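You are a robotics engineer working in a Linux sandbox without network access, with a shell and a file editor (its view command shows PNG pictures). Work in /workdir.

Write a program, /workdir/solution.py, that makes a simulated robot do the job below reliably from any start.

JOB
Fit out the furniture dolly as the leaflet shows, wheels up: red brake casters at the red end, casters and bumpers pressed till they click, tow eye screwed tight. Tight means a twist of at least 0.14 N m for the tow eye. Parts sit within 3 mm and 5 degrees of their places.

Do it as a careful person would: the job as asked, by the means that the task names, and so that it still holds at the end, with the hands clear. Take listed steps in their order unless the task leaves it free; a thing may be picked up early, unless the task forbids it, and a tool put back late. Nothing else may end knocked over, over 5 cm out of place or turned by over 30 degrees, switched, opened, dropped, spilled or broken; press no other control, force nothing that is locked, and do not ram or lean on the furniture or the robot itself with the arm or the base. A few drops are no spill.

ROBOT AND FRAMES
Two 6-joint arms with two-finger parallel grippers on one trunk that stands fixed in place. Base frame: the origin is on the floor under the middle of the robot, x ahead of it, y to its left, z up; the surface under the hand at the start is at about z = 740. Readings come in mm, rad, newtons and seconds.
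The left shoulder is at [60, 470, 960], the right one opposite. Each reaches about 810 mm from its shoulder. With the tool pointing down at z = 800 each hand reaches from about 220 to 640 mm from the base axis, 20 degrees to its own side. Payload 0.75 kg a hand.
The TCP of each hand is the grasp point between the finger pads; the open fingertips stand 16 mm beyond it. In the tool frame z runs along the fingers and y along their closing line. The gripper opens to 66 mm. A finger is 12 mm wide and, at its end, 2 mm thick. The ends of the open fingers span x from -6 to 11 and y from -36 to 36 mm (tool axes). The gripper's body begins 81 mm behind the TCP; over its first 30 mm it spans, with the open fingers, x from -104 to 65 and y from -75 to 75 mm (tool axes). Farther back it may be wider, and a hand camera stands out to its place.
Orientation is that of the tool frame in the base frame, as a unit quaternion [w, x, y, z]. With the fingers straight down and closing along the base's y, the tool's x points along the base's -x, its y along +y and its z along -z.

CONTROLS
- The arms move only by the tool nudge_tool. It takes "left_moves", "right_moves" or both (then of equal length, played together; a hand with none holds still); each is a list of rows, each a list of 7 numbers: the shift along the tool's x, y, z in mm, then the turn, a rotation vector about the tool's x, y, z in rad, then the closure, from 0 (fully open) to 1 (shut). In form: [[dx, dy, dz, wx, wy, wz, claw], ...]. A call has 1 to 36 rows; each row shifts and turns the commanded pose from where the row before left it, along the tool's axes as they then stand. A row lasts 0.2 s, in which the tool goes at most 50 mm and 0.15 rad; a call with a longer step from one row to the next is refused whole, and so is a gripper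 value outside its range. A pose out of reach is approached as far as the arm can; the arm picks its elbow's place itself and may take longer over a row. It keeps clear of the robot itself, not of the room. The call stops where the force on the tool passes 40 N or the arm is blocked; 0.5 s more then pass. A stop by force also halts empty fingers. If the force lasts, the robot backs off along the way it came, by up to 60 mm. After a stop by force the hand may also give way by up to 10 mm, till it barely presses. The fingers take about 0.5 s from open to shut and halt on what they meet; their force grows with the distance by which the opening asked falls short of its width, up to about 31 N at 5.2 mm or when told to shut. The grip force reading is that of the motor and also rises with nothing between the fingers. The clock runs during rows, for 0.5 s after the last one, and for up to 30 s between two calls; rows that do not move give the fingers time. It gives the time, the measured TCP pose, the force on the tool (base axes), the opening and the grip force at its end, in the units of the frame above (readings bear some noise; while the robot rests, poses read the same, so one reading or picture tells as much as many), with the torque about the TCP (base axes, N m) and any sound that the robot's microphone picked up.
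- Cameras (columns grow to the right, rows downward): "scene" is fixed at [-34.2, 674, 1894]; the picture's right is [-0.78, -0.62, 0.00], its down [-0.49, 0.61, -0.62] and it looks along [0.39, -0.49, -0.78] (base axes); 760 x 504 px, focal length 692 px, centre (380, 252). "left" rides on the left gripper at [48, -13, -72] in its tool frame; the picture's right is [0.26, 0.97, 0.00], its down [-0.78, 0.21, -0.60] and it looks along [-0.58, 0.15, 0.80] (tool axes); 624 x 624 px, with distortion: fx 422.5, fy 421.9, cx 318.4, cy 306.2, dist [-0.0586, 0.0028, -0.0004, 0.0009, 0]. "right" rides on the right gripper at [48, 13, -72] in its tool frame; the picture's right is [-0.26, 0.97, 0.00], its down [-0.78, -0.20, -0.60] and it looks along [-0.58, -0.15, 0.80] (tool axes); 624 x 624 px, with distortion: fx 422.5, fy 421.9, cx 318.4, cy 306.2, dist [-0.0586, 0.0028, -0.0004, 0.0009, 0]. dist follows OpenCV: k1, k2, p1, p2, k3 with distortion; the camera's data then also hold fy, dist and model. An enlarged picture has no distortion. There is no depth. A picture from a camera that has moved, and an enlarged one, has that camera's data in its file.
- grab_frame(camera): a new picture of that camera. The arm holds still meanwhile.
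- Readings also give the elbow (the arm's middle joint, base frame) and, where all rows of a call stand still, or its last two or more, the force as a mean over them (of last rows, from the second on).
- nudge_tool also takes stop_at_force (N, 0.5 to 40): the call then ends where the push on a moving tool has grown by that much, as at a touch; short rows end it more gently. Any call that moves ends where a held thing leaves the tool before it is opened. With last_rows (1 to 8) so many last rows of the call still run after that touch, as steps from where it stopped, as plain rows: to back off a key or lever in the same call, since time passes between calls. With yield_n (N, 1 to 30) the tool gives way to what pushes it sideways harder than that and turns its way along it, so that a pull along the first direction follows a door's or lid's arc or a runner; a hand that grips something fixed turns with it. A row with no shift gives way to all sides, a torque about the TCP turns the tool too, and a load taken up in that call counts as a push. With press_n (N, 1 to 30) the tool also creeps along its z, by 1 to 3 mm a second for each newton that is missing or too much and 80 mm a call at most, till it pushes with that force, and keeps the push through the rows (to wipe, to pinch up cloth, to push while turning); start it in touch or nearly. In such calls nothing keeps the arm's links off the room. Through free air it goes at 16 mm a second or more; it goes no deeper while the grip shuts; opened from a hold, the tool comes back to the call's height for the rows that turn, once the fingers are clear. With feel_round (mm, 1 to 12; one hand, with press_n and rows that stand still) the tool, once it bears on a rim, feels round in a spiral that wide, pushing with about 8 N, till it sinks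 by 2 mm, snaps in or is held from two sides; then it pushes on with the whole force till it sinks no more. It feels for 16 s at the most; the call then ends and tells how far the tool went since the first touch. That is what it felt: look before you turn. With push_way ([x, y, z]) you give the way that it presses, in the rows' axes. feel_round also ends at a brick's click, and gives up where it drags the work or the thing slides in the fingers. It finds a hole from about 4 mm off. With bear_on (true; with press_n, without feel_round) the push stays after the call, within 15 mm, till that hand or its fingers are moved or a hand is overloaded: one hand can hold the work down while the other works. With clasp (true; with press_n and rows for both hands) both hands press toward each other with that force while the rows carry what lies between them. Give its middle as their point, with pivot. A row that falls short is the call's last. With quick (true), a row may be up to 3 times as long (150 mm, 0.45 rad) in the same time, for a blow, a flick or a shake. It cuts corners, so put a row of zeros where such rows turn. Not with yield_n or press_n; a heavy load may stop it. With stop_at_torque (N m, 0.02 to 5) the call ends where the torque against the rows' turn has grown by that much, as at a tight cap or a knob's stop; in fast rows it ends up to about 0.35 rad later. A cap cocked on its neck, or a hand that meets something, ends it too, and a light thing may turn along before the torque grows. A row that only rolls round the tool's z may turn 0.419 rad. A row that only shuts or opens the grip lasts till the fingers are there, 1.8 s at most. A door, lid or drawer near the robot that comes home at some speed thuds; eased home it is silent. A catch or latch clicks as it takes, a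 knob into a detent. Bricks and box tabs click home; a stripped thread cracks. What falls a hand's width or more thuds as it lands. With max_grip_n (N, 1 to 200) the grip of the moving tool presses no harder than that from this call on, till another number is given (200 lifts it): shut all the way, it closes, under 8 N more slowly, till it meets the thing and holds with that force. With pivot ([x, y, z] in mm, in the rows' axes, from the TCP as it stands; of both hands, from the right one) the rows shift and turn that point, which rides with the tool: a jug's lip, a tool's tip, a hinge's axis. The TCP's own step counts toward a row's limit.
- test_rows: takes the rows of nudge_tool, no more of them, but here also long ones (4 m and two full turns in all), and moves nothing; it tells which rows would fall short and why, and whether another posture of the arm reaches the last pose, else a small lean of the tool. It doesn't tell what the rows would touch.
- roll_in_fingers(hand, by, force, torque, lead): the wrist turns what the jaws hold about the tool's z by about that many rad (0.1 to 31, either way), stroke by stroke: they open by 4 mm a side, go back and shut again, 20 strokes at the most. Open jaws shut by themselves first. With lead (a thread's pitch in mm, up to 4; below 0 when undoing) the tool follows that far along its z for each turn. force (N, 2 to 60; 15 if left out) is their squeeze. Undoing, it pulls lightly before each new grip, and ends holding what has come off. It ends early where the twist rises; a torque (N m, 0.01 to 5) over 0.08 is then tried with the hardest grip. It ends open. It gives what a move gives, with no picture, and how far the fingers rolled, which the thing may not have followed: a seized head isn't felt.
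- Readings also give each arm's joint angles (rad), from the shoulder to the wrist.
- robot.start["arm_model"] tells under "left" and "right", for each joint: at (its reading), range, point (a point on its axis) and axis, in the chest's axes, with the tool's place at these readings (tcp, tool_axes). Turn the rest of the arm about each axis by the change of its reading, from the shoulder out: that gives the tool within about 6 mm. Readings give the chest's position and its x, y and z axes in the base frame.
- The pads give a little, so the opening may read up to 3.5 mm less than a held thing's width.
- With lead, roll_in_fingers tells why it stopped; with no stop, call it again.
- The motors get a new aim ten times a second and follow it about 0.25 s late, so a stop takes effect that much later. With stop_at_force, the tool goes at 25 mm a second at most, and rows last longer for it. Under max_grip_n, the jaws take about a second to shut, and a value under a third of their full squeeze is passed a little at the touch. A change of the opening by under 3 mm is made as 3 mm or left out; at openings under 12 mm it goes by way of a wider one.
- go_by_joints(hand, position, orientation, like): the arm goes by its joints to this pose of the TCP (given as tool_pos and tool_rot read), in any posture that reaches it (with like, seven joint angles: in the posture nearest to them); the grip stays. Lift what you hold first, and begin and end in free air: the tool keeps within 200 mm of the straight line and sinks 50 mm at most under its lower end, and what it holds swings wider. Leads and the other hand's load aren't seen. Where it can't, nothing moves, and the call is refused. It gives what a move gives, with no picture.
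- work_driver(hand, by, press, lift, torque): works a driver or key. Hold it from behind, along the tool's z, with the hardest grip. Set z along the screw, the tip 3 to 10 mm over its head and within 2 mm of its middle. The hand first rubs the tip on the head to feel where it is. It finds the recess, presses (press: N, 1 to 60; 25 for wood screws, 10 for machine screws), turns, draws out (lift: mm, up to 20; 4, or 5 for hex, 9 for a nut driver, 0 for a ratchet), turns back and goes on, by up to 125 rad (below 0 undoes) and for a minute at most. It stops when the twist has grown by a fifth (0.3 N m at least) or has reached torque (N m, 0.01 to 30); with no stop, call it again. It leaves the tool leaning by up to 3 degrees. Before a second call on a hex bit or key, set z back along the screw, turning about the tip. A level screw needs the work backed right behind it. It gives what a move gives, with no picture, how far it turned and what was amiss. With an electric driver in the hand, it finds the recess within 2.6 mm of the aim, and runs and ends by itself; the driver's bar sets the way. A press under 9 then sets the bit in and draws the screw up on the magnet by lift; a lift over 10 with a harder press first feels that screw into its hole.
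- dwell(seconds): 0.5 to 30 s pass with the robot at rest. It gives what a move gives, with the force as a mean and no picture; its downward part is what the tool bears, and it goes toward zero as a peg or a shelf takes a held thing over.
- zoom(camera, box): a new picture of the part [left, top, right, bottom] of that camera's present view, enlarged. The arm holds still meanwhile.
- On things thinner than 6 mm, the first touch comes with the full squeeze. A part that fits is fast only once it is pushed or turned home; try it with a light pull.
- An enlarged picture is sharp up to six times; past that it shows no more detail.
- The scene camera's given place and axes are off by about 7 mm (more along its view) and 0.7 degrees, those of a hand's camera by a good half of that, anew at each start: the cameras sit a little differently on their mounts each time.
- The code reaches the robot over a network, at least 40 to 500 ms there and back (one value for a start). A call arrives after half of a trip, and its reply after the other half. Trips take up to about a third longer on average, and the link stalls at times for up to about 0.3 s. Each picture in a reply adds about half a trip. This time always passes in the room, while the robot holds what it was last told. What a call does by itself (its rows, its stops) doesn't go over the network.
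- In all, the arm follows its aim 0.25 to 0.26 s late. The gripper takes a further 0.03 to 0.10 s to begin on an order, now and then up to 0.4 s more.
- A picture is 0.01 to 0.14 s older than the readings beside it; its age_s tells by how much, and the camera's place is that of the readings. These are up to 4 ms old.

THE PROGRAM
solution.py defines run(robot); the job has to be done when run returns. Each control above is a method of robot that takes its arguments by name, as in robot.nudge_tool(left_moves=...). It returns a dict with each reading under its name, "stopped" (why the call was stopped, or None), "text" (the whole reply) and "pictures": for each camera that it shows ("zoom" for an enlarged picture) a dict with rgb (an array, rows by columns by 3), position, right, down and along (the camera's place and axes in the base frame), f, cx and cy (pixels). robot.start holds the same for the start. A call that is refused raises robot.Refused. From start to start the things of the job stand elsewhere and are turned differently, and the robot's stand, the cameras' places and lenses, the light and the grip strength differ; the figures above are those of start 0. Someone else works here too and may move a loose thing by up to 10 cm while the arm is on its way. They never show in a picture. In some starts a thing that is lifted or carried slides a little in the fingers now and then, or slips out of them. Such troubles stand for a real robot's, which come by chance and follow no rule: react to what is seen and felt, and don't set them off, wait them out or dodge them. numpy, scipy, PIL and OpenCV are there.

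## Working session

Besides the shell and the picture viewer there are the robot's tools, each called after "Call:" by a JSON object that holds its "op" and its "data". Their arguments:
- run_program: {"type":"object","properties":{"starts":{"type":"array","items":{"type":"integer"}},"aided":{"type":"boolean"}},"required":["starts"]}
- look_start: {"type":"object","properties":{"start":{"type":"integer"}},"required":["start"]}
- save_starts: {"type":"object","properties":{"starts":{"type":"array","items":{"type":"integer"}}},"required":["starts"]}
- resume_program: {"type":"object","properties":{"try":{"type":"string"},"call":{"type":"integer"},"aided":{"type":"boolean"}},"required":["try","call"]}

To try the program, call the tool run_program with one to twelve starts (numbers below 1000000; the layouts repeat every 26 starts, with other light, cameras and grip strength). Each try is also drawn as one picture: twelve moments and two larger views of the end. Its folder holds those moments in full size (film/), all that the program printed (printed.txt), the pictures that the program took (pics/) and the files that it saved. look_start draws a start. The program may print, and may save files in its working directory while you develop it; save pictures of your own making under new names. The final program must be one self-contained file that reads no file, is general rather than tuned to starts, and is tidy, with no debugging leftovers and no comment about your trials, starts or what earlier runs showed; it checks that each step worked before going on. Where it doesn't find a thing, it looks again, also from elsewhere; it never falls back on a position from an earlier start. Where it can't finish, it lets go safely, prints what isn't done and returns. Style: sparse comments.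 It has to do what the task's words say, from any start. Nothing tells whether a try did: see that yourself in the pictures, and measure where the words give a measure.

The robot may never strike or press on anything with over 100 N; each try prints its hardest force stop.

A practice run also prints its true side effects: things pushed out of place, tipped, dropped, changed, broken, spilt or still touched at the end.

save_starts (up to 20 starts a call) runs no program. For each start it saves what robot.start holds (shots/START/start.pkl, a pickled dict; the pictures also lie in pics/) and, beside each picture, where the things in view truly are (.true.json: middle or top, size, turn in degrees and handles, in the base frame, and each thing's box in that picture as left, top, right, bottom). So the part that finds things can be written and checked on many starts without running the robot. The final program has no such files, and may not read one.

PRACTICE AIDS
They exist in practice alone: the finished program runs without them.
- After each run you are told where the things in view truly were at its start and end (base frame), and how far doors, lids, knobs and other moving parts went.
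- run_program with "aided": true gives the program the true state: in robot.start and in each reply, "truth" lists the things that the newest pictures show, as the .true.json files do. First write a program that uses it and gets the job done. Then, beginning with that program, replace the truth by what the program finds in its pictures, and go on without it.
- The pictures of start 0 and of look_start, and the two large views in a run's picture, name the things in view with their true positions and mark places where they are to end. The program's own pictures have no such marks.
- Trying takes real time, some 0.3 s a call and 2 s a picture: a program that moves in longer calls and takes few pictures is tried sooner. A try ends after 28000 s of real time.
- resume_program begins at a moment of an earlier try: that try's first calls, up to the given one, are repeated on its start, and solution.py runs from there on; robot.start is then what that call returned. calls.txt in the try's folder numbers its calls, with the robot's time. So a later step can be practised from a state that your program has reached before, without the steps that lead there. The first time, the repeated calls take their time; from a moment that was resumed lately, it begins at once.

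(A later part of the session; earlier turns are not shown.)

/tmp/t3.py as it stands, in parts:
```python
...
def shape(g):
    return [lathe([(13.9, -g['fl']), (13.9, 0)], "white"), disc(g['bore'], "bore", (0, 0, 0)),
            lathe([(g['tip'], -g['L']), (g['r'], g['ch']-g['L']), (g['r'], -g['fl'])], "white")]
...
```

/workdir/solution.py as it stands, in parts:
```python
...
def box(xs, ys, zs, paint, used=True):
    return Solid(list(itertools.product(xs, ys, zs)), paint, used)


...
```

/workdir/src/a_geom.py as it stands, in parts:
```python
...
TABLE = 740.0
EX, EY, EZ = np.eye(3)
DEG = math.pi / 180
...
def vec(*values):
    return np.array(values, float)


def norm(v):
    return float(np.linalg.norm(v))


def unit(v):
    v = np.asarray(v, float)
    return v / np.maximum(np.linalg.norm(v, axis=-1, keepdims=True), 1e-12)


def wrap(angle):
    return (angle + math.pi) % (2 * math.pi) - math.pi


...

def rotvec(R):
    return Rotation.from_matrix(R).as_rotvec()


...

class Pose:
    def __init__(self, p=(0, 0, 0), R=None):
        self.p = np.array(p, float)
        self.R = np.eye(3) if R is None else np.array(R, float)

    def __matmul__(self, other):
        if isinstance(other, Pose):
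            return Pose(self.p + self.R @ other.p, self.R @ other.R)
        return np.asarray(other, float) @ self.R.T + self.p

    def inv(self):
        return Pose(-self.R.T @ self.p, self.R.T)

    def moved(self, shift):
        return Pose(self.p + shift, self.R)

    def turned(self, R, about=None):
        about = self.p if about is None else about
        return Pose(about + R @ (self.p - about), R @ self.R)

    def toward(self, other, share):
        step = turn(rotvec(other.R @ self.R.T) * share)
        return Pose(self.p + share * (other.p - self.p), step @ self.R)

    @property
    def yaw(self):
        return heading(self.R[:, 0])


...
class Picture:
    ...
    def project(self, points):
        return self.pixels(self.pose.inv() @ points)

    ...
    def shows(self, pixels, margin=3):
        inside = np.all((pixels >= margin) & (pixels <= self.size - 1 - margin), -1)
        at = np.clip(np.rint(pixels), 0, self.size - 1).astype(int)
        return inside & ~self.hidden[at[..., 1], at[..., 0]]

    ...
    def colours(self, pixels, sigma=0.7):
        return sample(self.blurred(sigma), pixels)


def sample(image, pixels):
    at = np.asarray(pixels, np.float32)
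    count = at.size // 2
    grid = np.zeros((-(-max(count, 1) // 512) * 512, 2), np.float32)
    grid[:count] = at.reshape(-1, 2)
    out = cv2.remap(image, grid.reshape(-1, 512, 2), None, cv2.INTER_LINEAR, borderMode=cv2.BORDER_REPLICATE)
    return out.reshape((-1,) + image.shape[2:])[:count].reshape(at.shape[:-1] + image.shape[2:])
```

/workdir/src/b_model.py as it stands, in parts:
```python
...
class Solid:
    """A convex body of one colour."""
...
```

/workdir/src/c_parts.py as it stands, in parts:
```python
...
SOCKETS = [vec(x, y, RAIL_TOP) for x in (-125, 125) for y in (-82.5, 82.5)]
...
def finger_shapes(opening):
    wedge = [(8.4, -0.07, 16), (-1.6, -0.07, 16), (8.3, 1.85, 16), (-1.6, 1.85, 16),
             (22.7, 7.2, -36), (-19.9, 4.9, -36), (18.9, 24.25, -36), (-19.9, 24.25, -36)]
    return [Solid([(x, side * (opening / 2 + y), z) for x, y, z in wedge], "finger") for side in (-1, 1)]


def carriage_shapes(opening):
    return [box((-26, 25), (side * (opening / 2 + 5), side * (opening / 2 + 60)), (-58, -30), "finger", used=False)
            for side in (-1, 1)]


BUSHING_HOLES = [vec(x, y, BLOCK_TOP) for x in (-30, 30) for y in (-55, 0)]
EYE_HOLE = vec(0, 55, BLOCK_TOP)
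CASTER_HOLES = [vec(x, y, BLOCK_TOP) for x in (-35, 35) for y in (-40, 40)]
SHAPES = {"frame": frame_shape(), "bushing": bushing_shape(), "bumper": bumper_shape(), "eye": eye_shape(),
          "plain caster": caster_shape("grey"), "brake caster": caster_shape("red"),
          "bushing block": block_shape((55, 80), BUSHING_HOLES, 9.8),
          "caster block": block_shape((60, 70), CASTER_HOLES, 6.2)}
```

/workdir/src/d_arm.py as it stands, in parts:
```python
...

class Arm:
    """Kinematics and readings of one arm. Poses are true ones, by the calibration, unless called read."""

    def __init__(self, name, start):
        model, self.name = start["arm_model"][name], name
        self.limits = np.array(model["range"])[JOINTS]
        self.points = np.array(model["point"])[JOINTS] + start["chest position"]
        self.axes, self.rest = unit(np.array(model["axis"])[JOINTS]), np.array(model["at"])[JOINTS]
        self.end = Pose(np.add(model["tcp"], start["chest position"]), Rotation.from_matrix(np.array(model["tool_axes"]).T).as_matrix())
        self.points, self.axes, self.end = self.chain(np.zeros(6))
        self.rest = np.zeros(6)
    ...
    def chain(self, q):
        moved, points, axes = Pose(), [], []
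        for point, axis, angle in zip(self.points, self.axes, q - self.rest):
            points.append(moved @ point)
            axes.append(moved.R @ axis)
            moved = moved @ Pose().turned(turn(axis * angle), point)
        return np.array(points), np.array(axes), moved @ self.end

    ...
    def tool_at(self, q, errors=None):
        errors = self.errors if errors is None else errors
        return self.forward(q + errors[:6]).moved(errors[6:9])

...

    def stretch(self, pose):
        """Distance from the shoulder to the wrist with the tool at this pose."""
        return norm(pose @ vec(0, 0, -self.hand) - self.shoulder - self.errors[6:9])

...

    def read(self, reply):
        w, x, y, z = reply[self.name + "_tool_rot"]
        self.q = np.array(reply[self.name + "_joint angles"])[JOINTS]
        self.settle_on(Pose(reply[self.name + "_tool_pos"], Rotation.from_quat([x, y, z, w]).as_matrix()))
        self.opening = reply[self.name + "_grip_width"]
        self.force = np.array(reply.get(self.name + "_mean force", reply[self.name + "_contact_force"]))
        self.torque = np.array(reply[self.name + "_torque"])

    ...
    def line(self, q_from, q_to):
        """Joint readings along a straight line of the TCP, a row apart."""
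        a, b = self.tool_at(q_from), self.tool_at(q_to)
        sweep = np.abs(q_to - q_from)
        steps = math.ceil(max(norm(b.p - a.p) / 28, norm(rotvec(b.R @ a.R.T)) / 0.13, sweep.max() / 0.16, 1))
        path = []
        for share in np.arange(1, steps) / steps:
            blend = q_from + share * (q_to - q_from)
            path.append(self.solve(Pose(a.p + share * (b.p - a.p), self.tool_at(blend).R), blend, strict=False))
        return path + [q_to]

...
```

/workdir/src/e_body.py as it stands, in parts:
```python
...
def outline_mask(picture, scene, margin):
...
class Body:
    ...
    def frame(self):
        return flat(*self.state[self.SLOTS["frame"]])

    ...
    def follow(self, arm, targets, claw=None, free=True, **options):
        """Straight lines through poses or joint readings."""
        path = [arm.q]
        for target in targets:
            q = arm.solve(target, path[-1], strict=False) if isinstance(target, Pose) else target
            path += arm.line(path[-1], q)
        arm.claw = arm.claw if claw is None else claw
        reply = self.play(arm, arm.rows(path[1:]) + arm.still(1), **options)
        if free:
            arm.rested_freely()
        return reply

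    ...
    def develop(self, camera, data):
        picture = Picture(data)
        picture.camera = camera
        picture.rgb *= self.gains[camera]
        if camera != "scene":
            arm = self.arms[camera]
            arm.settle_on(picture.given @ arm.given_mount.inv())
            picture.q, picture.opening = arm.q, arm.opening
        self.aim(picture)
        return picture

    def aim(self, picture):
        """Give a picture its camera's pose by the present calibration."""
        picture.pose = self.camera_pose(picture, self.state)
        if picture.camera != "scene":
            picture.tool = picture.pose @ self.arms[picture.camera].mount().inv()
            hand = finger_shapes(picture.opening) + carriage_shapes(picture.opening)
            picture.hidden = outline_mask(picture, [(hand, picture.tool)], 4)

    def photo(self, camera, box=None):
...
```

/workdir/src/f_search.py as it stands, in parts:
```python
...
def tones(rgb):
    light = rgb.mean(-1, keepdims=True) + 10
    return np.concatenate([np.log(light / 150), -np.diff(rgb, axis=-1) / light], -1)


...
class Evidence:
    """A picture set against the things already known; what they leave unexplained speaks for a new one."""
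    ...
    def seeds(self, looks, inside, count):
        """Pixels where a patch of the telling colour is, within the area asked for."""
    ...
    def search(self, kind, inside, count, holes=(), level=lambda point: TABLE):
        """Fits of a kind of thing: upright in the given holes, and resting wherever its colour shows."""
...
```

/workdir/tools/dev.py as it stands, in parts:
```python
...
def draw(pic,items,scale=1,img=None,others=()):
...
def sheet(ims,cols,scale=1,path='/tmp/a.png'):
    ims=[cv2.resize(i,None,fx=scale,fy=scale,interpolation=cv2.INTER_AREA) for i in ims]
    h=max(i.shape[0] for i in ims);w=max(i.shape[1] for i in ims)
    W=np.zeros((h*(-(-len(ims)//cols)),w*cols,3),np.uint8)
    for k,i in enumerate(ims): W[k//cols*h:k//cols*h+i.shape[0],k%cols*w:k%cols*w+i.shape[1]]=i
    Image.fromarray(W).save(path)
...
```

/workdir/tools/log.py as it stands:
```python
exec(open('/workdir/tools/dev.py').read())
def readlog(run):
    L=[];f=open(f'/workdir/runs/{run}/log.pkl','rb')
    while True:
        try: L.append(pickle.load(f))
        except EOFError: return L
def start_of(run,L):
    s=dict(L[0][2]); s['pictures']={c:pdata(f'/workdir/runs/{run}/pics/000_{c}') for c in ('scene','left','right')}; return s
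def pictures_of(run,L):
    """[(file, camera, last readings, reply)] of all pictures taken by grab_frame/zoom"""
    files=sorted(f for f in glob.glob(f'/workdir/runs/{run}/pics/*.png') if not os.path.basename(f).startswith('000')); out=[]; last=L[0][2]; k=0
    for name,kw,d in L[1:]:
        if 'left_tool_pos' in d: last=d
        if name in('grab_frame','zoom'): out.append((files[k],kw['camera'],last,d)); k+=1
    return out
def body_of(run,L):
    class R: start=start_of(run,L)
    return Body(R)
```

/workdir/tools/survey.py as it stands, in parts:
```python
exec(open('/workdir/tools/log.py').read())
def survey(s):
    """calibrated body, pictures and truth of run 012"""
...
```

```bash
cd /workdir; python3 - <<'EOF'
exec(open('/workdir/tools/log.py').read())
import collections,re
c=collections.Counter()
for run in sorted(os.listdir('runs')):
    if os.path.exists(f'runs/{run}/log.pkl'):
        for e in readlog(run):
            d=e[2]
            for l in d.get('text','').split('\n'):
                if not l.startswith(('t:','left_','right_','chest')): c[re.sub(r'[-\d.]+','#',l)[:130]]+=1
            if d.get('stopped'): c['STOP '+str(d['stopped'])[:150]]+=1
for k in c: print(c[k],k)
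print([ (k,v) for e in readlog('006_start12') if 'snap' in e[2].get('text','') for k,v in e[2].items() if 'snap' in str(v) and k!='text'])
EOF
```

```text
126 right joints allow a turn about the tool's z of: [#, #]
636 left joints allow a turn about the tool's z of: [#, #]
258 taken
35 stops so far: #, the hardest at # N
1 stopped in row # (left hand): the force on the tool passed its limit at # N (the readings are from after the stop); the commanded 
1 STOP stopped in row 4 (left hand): the force on the tool passed its limit at 41 N (the readings are from after the stop); the commanded pose is now the mea
2 heard: snap
1 heard: thud, thud, thud
3 left hand out of reach, approached as far as the arm can: row # (row #: joint # at its end (# is at the shoulder); short by # mm a
49 # times; it has an f, cx and cy of its own
1 stopped in row # (left hand): the held thing left the tool; the commanded pose is now the measured one
1 STOP stopped in row 10 (left hand): the held thing left the tool; the commanded pose is now the measured one
1 stopped in row # (left hand): the torque grew by the amount asked; the commanded pose is now the measured one
1 STOP stopped in row 3 (left hand): the torque grew by the amount asked; the commanded pose is now the measured one
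[('heard', 'snap'), ('heard', 'snap')]
```

```bash
cd /workdir; python3 - <<'EOF'
s=open('src/d_arm.py').read()
a=s.index('    def stretch(self, pose):'); b=s.index('    def read(self, reply):')
s=s[:a]+'''    def angles(self, R, p):
        """Joint readings, elbow up, for tool poses, and how far each wrist lies from the shoulder."""
        x, y, z = np.moveaxis(p - self.hand * R[..., 2] - self.shoulder - self.errors[6:9], -1, 0)
        span, azimuth = np.sqrt(x * x + y * y + z * z), np.arctan2(y, x)
        reached = np.minimum(span, self.upper + self.fore - 1.5)
        bend = np.arccos(np.clip((reached ** 2 - self.upper ** 2 - self.fore ** 2) / (2 * self.upper * self.fore), -1, 1))
        lean = np.arctan2(np.hypot(x, y), z) - np.arctan2(self.fore * np.sin(bend), self.upper + self.fore * np.cos(bend))
        rest = np.swapaxes(turns(EZ, azimuth) @ turns(EY, lean + bend), -1, -2) @ R
        q = np.stack([azimuth, lean - self.crook, bend + self.crook, np.arctan2(rest[..., 1, 2], rest[..., 0, 2]),
                      np.arccos(np.clip(rest[..., 2, 2], -1, 1)), np.arctan2(rest[..., 2, 1], -rest[..., 2, 0])], -1)
        return q * self.signs - self.errors[:6], span

    def solve(self, pose):
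        """Joint readings for a pose, or for the nearest that the arm gets to it."""
        return np.clip(self.angles(pose.R, pose.p)[0], self.limits[:, 0] + 0.03, self.limits[:, 1] - 0.03)

    def strain(self, R, p):
        """How awkward tool poses are for the arm; infinite beyond its reach."""
        q, span = self.angles(R, p)
        room = np.minimum(q - self.limits[:, 0], self.limits[:, 1] - q).min(-1)
        cost = stretch_cost(span) + (np.maximum(25 * DEG - q[..., 4], 0) / (12 * DEG)) ** 2
        cost += (q[..., 3] / (100 * DEG)) ** 4 + (np.maximum(0.45 - room, 0) * 3) ** 2
        return np.where((span > 190) & (span < LONGEST) & (room > 0.1) & (q[..., 4] > 10 * DEG), cost, np.inf)

'''+s[b:]
s=s.replace("self.tool_at(blend).R), blend, strict=False))","self.tool_at(blend).R)))")
s=s.replace('''

class Arm:''','''LONGEST = 600.0                                     # from the shoulder to the wrist


def stretch_cost(span):
    return (np.maximum(span - 555, 0) / 30) ** 2


class Arm:''')
open('src/d_arm.py','w').write(s)
s=open('src/a_geom.py').read()
s=s.replace('''def rotvec(R):''','''def turns(axis, angles):
    K, angles = np.cross(np.eye(3), axis), np.asarray(angles)[..., None, None]
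    return np.eye(3) + np.sin(angles) * K + (1 - np.cos(angles)) * (K @ K)


def rotvec(R):''')
s=s.replace('''class Pose:''','''def tilt_of(R):
    """The angle between a pose's z and straight up."""
    return np.arccos(np.clip(R[..., 2, 2], -1, 1))


class Pose:''')
open('src/a_geom.py','w').write(s)
s=open('src/c_parts.py').read()
a=s.index('def carriage_shapes'); b=s.index('BUSHING_HOLES =')
s=s[:a]+'''def carriage_shapes(opening):
    steps = [(5, -36), (27, -36), (-5, -55), (42, -70), (-5, -81), (42, -81)]
    return [Solid([(x, side * (opening / 2 + y), z) for x in (-24, 24) for y, z in steps], "finger") for side in (-1, 1)]


PALM = [box((-30, 30), (-62, 62), (-111, -81), "finger"), box((-104, -50), (-21, 21), (-140, -88), "finger"),
        box((30, 65), (-28, 28), (-100, -66), "finger"), box((-35, 35), (-35, 35), (-215, -111), "finger")]


def hand_shapes(opening):
    return finger_shapes(opening) + carriage_shapes(opening) + PALM


'''+s[b:]
open('src/c_parts.py','w').write(s)
s=open('src/e_body.py').read()
s=s.replace("arm.solve(target, path[-1], strict=False)","arm.solve(target)")
s=s.replace('''            hand = finger_shapes(picture.opening) + carriage_shapes(picture.opening)
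            picture.hidden = outline_mask(picture, [(hand, picture.tool)], 4)
''','''            hand = finger_shapes(picture.opening) + carriage_shapes(picture.opening + 10)
            picture.hidden = outline_mask(picture, [(hand, picture.tool)], 4)
        else:
            picture.hidden = np.zeros_like(picture.hidden)
        for name, (q, opening) in picture.postures.items():
            if name != picture.camera:
                picture.hidden |= outline_mask(picture, self.arms[name].shapes(q, opening), 3)
''')
s=s.replace('''            picture.q, picture.opening = arm.q, arm.opening
''','''            picture.q, picture.opening = arm.q, arm.opening
        picture.postures = {name: (arm.q, arm.opening) for name, arm in self.arms.items()}
''')
open('src/e_body.py','w').write(s)
s=open('src/d_arm.py').read()
s=s.replace('''    def angles(self, R, p):''','''    def shapes(self, q, opening):
        """The hand and the long links, roughly, as (solids, pose) pairs."""
        points, axes, tool = self.chain(q + self.errors[:6])
        scene = [(hand_shapes(opening), tool.moved(self.errors[6:9]))]
        for a, b in ((points[1], points[2]), (points[2], points[4])):
            way = unit(b - a)
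            link = box((-45, norm(b - a) + 30), (-52, 52), (-45, 45), "finger")
            scene.append(([link], Pose(a, np.stack([way, axes[1], np.cross(way, axes[1])], 1))))
        return scene

    def angles(self, R, p):''')
open('src/d_arm.py','w').write(s)
EOF
cat > src/g_world.py <<'EOF'


# ---------------------------------------------------------------- what stands on the table

BLOCKS = ("bushing block", "caster block")
CASTERS = ("brake caster", "plain caster")
WANTED = {"bushing block": 1, "caster block": 1, "brake caster": 2, "plain caster": 2, "bumper": 2, "bushing": 4, "eye": 1}
FULL_MERIT = {"frame": 15000, "bushing block": 6000, "caster block": 5000, "brake caster": 1100, "plain caster": 1300,
              "bumper": 1800, "bushing": 280, "eye": 250}
CELL, MAP_LOW, MAP_HIGH = 3.0, vec(90, -720), vec(870, 690)
MAP = np.stack(np.meshgrid(*[np.arange(a, b, CELL) for a, b in zip(MAP_LOW, MAP_HIGH)], indexing="ij"), -1)
MAP_POINTS = np.dstack([MAP, np.full(MAP.shape[:2], TABLE)])


def cells_of(points):
    at = np.clip(np.rint((points[..., :2] - MAP_LOW) / CELL).astype(int), 0, np.subtract(MAP.shape[:2], 1))
    return at[..., 0], at[..., 1]


def heights_of(scene):
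    heights = np.full(MAP.shape[:2], TABLE, np.float32)
    tops = [pose @ solid.corners for solids, pose in scene for solid in solids]
    for corners in sorted(tops, key=lambda corners: corners[:, 2].max()):
        outline = cv2.convexHull(np.stack(cells_of(corners)[::-1], 1).astype(np.int32))
        cv2.fillConvexPoly(heights, outline, float(max(corners[:, 2].max(), TABLE)))
    return heights


def widened(heights, radius):
    size = 2 * round(radius / CELL) + 1
    return cv2.dilate(heights, cv2.getStructuringElement(cv2.MORPH_ELLIPSE, (size, size)))


def room_from(blocked):
    return ndimage.distance_transform_edt(~blocked) * CELL


def quality(kind, fit):
    return fit.score * min(fit.merit / FULL_MERIT[kind], 1)


class Thing:
    """A block or a part. One that sits on the frame keeps its pose in the frame's axes."""

    def __init__(self, kind, pose):
        self.kind, self.fitted = kind, False
        self.place(pose)

    def place(self, pose, body=None):
        self.local, self.body = pose, body

    @property
    def pose(self):
        return self.body.frame @ self.local if self.body else self.local

    @property
    def middle(self):
        corners = LOOKS[self.kind].corners
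        return self.pose @ ((corners.min(0) + corners.max(0)) / 2)


class World:
    def __init__(self, body):
        self.body, self.things = body, []
        self.front, self.left = 200.0, 560.0
        self.clear = np.zeros(MAP.shape[:2], bool)
        self.beyond = np.zeros(MAP.shape[:2])

    def of(self, *kinds):
        return [thing for thing in self.things if thing.kind in kinds]

    def loose(self, *kinds):
        return [thing for thing in self.of(*kinds) if not thing.fitted]

    def missing(self):
        return [kind for kind, count in WANTED.items() if len(self.of(kind)) < count]

    def scene(self, without=None, near=None):
        things = [thing for thing in self.things if thing is not without
                  and (near is None or norm((thing.middle - near)[:2]) < 190)]
        return [(SHAPES["frame"], self.body.frame)] + [(SHAPES[thing.kind], thing.pose) for thing in things]

    def inside(self, points):
        right = min([thing.pose.p[1] - 210 for thing in self.of("caster block")], default=-480)
        x, y = points[..., 0], points[..., 1]
        return (x > self.front) & (x < 790) & (y > right) & (y < self.left)

    def holes(self, kind, without=None):
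        """The free holes in which this kind of part can stand."""
        holes = []
        if kind in CASTERS:
            holes += [block.pose @ hole for block in self.of("caster block") for hole in CASTER_HOLES]
        if kind in ("bushing", "eye"):
            holes += [block.pose @ hole for block in self.of("bushing block") for hole in BUSHING_HOLES]
            holes += [self.body.frame @ socket for socket in SOCKETS]
        if kind == "eye":
            holes += [block.pose @ EYE_HOLE for block in self.of("bushing block")]
        taken = [thing.pose.p for thing in self.things if thing is not without and thing.kind not in BLOCKS]
        return [hole for hole in holes if all(norm(hole - point) > 20 for point in taken)]

    def settle(self, thing, pose):
        """Note where a loose thing is; on the frame it goes along with it."""
        local = self.body.frame.inv() @ pose
        carried = abs(local.p[0]) < 165 and abs(local.p[1]) < 112 and (local @ LOOKS[thing.kind].corners)[:, 2].min() > 6
        thing.place(*((local, self.body) if carried else (pose,)))

    def level(self):
        """A function for the height of what a part could rest on at a point."""
        heights = heights_of(self.scene()[:1] + [(SHAPES[block.kind], block.pose) for block in self.of(*BLOCKS)])
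        return lambda point: heights[cells_of(point)]

    def take_in(self, pictures, kinds):
        """Add the missing things of these kinds that the pictures show, the surest first."""
        kinds, found, level = [kind for kind in kinds if kind in self.missing()], [], self.level()
        for picture in pictures if kinds else ():
            evidence = Evidence(picture, self.scene())
            for kind in kinds:
                count = WANTED[kind] - len(self.of(kind)) + 2
                fits = evidence.search(kind, self.inside, count, self.holes(kind), level)
                found += [(quality(kind, fit), kind, fit.pose) for fit in fits]
        for sure, kind, pose in sorted(found, key=lambda find: -find[0]):
            thing, rivals = Thing(kind, pose), self.of(*BLOCKS) if kind in BLOCKS else self.of(*WANTED.keys() - set(BLOCKS))
            apart = all(norm(thing.middle - other.middle) > (80 if kind in BLOCKS else 24) for other in rivals)
            if sure > (0.45 if kind in BLOCKS + ("eye",) else 0.56) and apart and kind in self.missing():
                self.settle(thing, pose)
                self.things.append(thing)

    def map_table(self, pictures):
        """Find the table's front and left edges, where it is seen to be bare, and where the job's area ends."""
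        taken = heights_of(self.scene()) > TABLE
        xs, ys = MAP[taken].T
        fronts, lefts = [], []
        for picture in pictures:
            evidence = Evidence(picture, self.scene())
            pixels = picture.project(MAP_POINTS)
            seen = picture.shows(pixels) & ((picture.pose.inv() @ MAP_POINTS)[..., 2] > 50)
            seen &= sample(evidence.bare.astype(np.float32), pixels / evidence.STEP) > 0.99
            self.clear |= seen & (sample(evidence.unexplained.astype(np.float32), pixels / evidence.STEP) < 2.5)
            tone = np.where(seen[..., None], tones(picture.colours(pixels)) * (1, 2.5, 2.5), np.nan)
            rows, columns = MAP[:, 0, 0], MAP[0, :, 1]
            fronts += first_edge(tone[rows < xs.min() + 15][::-1][:, np.abs(columns) < 420], rows[rows < xs.min() + 15][::-1])
            lefts += first_edge(tone[(rows > xs.min()) & (rows < 760)][:, columns > ys.max() - 15].swapaxes(0, 1),
                                columns[columns > ys.max() - 15])
        self.front = float(np.median(fronts)) if fronts else xs.min() - 10
        self.left = float(np.median(lefts)) if lefts else ys.max() + 10
        # Behind and to the right of the job's things stand the leaflet and other work.
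        outline = np.concatenate([MAP[taken], [(MAP_LOW[0], ys.min() - 100), (xs.max() - 60, ys.min() - 60),
                                               (MAP_LOW[0], MAP_HIGH[1]), (xs.max() - 30, MAP_HIGH[1])]])
        area = np.zeros(MAP.shape[:2], np.uint8)
        cv2.fillConvexPoly(area, cv2.convexHull(np.stack(cells_of(outline)[::-1], 1).astype(np.int32)), 1)
        self.beyond = room_from(area > 0)
        self.clear = (ndimage.binary_closing(self.clear, iterations=2) | ndimage.binary_dilation(taken, iterations=5))
        self.clear &= (MAP[..., 0] > self.front) & (MAP[..., 1] < self.left) & (self.beyond < 10)

    def heights(self, without=None):
        return np.maximum(heights_of(self.scene(without)), TABLE + np.minimum(2.2 * (self.beyond - 18), 190)).astype(np.float32)

    def spots(self, radius, without, near, avoid=None):
        """Bare places on the table with this much room about them, the nearest to a point first."""
        blocked = ~self.clear | (heights_of(self.scene(without)) > TABLE)
        room = room_from(blocked if avoid is None else blocked | avoid)[::8, ::8]
        points = MAP_POINTS[::8, ::8][room > radius]
        return points[np.argsort(np.linalg.norm((points - near)[:, :2], axis=1) - 0.7 * np.minimum(room[room > radius], radius + 40))]


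def first_edge(tone, places):
    """The first place at which the tone changes along the whole of a line, as a list of one or none."""
    change = tone[3:] - tone[:-3]
    strength = [norm(np.median(line[np.isfinite(line[:, 0])], 0)) if np.isfinite(line[:, 0]).sum() > 50 else -1 for line in change]
    for k in range(2, len(strength) - 1):
        if strength[k] > 0.05 and strength[k] >= strength[k + 1] and 0 <= strength[k - 2] < strength[k]:
            return [(places[k] + places[k + 3]) / 2]
    return []
EOF
cat > /tmp/t.py <<'EOF'
exec(open('/workdir/tools/survey.py').read())
KIND={'dolly frame':'frame','caster bushing':'bushing','end bumper':'bumper','tow eye':'eye'}
for s in map(int,sys.argv[1:]):
    b,pics,T=survey(s); t0=time.time(); w=World(b)
    w.take_in(pics[:1],BLOCKS); w.take_in(pics[1:4],list(WANTED)); m1=w.missing(); t1=time.time()
    w.take_in(pics[4:],list(WANTED)); t2=time.time(); w.map_table(pics[:1]+pics[5:8]+pics[10:13])
    bad=[]
    for th in w.things:
        c=th.pose@vec(0,0,{'bumper':13,'bushing':-9,'eye':14.5,'bushing block':17,'caster block':17}.get(th.kind,10))
        if 'caster' in th.kind and 'block' not in th.kind: c=c+th.pose.R[:,0]*(12 if 'brake' in th.kind else 2.5)
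        d,t=min([(norm(c-t['centre']),k) for k,t in enumerate(T) if KIND.get(t['name'],t['name'])==th.kind]+[(999,0)]); t=T[t]
        dy=wrap(th.pose.yaw-t['yaw']*DEG)/DEG if th.kind in CASTERS else 0
        if d>4.5 or abs(dy)>8 or abs(tilt_of(th.pose.R)/DEG-(t.get('tilt') or 0))>6: bad.append('%s d%.0f yaw%.0f tilt%.0f/%s'%(th.kind,d,dy,tilt_of(th.pose.R)/DEG,t.get('tilt')))
    print(s,'%.0f %.0f %.0f'%(t1-t0,t2-t1,time.time()-t2),m1,w.missing(),'edge',w.front,w.left,bad)
    pickle.dump(([(t.kind,t.pose.p,t.pose.R) for t in w.things],w.front,w.left,w.clear,w.beyond),open(f'/tmp/world{s}.pkl','wb'))
EOF
export OMP_NUM_THREADS=1; python3 /tmp/t.py 0 1 2 3 4 5 > /tmp/o1 2>&1 & python3 /tmp/t.py 6 7 8 9 10 11 > /tmp/o2 2>&1; wait; cat /tmp/o1 /tmp/o2
```

```text
0 16 9 1 ['plain caster'] ['plain caster'] edge 292.5 388.5 ['plain caster d6 yaw-0 tilt0/0']
1 12 4 1 ['bushing'] ['bushing'] edge 244.5 388.5 []
2 14 31 2 ['brake caster', 'plain caster', 'bumper', 'bushing'] ['brake caster'] edge 217.5 592.5 ['plain caster d10 yaw2 tilt0/0', 'brake caster d7 yaw0 tilt88/91', 'bumper d209 yaw0 tilt90/0', 'eye d254 yaw0 tilt100/0']
3 15 5 1 ['bushing'] [] edge 292.5 532.0 ['bushing d175 yaw0 tilt79/5']
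4 14 0 1 [] [] edge 244.5 580.0 ['plain caster d8 yaw-5 tilt0/0', 'plain caster d9 yaw-2 tilt0/0', 'bumper d462 yaw0 tilt90/0', 'eye d5 yaw0 tilt0/0', 'bushing d549 yaw0 tilt180/0']
5 14 0 1 [] [] edge 292.5 289.5 ['brake caster d51 yaw4 tilt0/3', 'plain caster d42 yaw-3 tilt0/0']
6 15 13 1 ['plain caster', 'bushing'] [] edge 295.5 454.5 ['plain caster d6 yaw-1 tilt0/0', 'bushing d6 yaw0 tilt0/6']
7 13 8 1 ['brake caster', 'bushing'] ['brake caster', 'bushing'] edge 241.5 438.0 ['plain caster d43 yaw-2 tilt0/0', 'bushing d193 yaw0 tilt79/0']
8 13 24 2 ['plain caster', 'bumper', 'bushing'] [] edge 241.5 439.5 ['plain caster d7 yaw-2 tilt0/0', 'brake caster d6 yaw0 tilt0/0', 'brake caster d7 yaw0 tilt0/0', 'eye d5 yaw0 tilt0/0', 'plain caster d5 yaw-1 tilt0/0']
9 15 4 1 ['bushing'] [] edge 292.5 436.5 ['bumper d1 yaw0 tilt180/0', 'plain caster d34 yaw3 tilt0/0']
10 14 5 1 ['bushing'] [] edge 244.5 460.5 ['plain caster d5 yaw-2 tilt0/0', 'plain caster d41 yaw-2 tilt0/0']
11 15 6 1 ['bushing'] [] edge 243.0 496.5 ['brake caster d42 yaw-5 tilt0/0', 'plain caster d42 yaw-3 tilt0/0', 'eye d598 yaw0 tilt100/0']
```

```bash
cd /workdir; cat > /tmp/u.py <<'EOF'
exec(open('/workdir/tools/survey.py').read())
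ims=[]
for s,i,kind in [(1,3,'bushing'),(7,3,'bushing'),(7,1,'brake caster'),(0,1,'plain caster'),(9,3,'bumper'),(11,3,'bushing')]:
    b,pics,T=survey(s); w=World(b); w.take_in(pics[:1],BLOCKS); p=pics[i]; E=Evidence(p,w.scene()); L=LOOKS[kind]
    img=np.clip(p.rgb*np.where(p.hidden,.4,1)[...,None],0,255).astype(np.uint8)
    for k,sd in enumerate(E.seeds(L,w.inside,10)): cv2.putText(img,str(k),tuple(int(v) for v in sd),0,.5,(255,0,255),2)
    for f in E.search(kind,w.inside,10,w.holes(kind),w.level()):
        if f.score>.4: img=draw(p,[(SHAPES[kind],f.pose)],img=img); cv2.putText(img,'%.2f %.0f'%(f.score,f.merit),tuple(int(v) for v in p.project(f.pose.p)+(10,25)),0,.5,(0,0,255),2)
    ims.append(img)
sheet(ims,3,.8)
EOF
python3 /tmp/u.py
```

```text
(no output)
```

View /tmp/a.png

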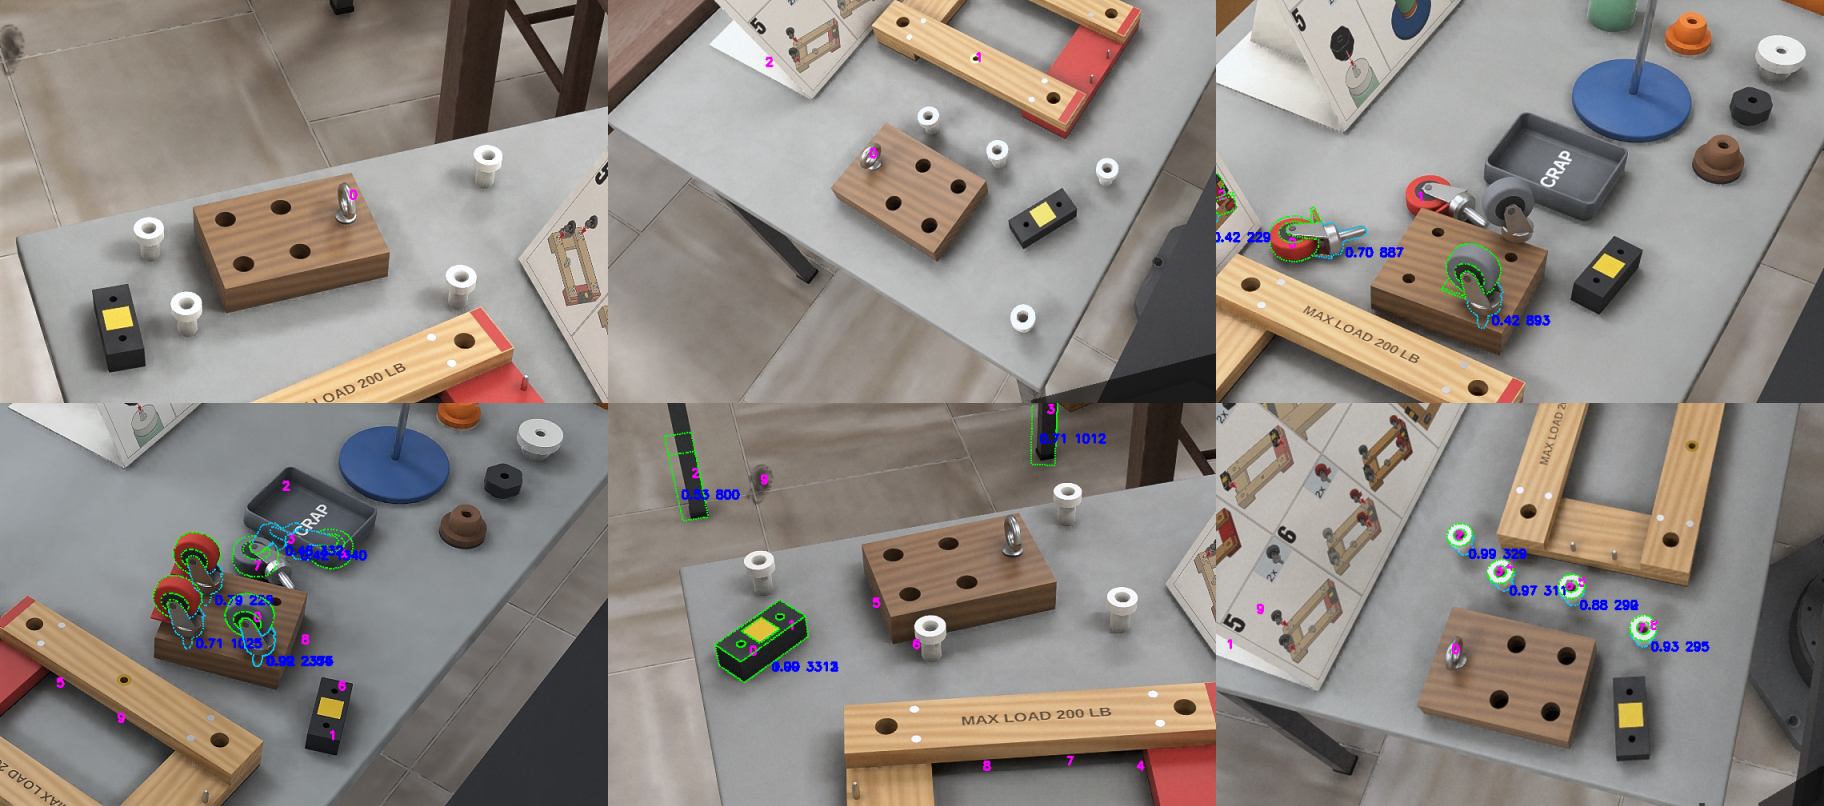

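```bash
cd /workdir; cat > /tmp/u.py <<'EOF'
exec(open('/workdir/tools/survey.py').read())
ims=[]
for s,i in [(0,9),(7,9),(5,9),(10,9)]:
    b,pics,T=survey(s); p=pics[i]; cb=[t for t in T if t['name']=='caster block'][0]['centre']; print({t['name'] for t in T},[t for t in T if 'tray' in t['name']],cb)
    X,Y=np.meshgrid(np.arange(620,370,-.6),np.arange(cb[1]-40,cb[1]-290,-.6),indexing='ij')
    px=p.project(np.stack([X,Y,0*X+758],-1)); im=p.colours(px)*p.shows(px)[...,None]
    for k in range(0,416,1):
        if int(k*.6)%25==0 and int((k-1)*.6)%25: im[k,::4]=(0,255,255); im[::4,k]=(0,255,255)
    ims.append(np.clip(im,0,255).astype(np.uint8))
sheet(ims,4)
EOF
python3 /tmp/u.py
```

```text
{'new brake', 'bushing block', 'dolly frame', 'plain caster', 'tow eye', 'scrap tray', 'end bumper', 'brake caster', 'tension knob', 'caster block', 'caster bushing', 'top hub', 'worn brake'} [{'name': 'scrap tray', 'centre': [530.0, -422.0, 754.0], 'size': [100.0, 130.0, 28.0], 'yaw': -90.0, 'tilt': 0, 'foot_top_z': [740.0, 768.0]}] [502.0, -220.0, 757.0]
{'new brake', 'bushing block', 'dolly frame', 'plain caster', 'tow eye', 'scrap tray', 'end bumper', 'brake caster', 'tension knob', 'caster block', 'caster bushing', 'top hub', 'worn brake', 'film dispenser stand'} [{'name': 'scrap tray', 'centre': [480.0, -372.0, 754.0], 'size': [100.0, 130.0, 28.0], 'yaw': -90.0, 'tilt': 0, 'foot_top_z': [740.0, 768.0]}] [491.0, -171.0, 757.0]
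{'new brake', 'bushing block', 'dolly frame', 'plain caster', 'tow eye', 'end bumper', 'brake caster', 'worn brake', 'tension knob', 'caster block', 'caster bushing', 'top hub', 'scrap tray', 'film dispenser stand'} [{'name': 'scrap tray', 'centre': [530.0, -522.0, 754.0], 'size': [100.0, 130.0, 28.0], 'yaw': -90.0, 'tilt': 0, 'foot_top_z': [740.0, 768.0]}] [601.0, -334.0, 757.0]
{'bushing block', 'dolly frame', 'plain caster', 'tow eye', 'scrap tray', 'end bumper', 'brake caster', 'tension knob', 'caster block', 'caster bushing', 'top hub', 'worn brake', 'film dispenser stand'} [{'name': 'scrap tray', 'centre': [480.0, -472.0, 754.0], 'size': [100.0, 130.0, 28.0], 'yaw': -90.0, 'tilt': 0, 'foot_top_z': [740.0, 768.0]}] [527.0, -276.0, 757.0]
```

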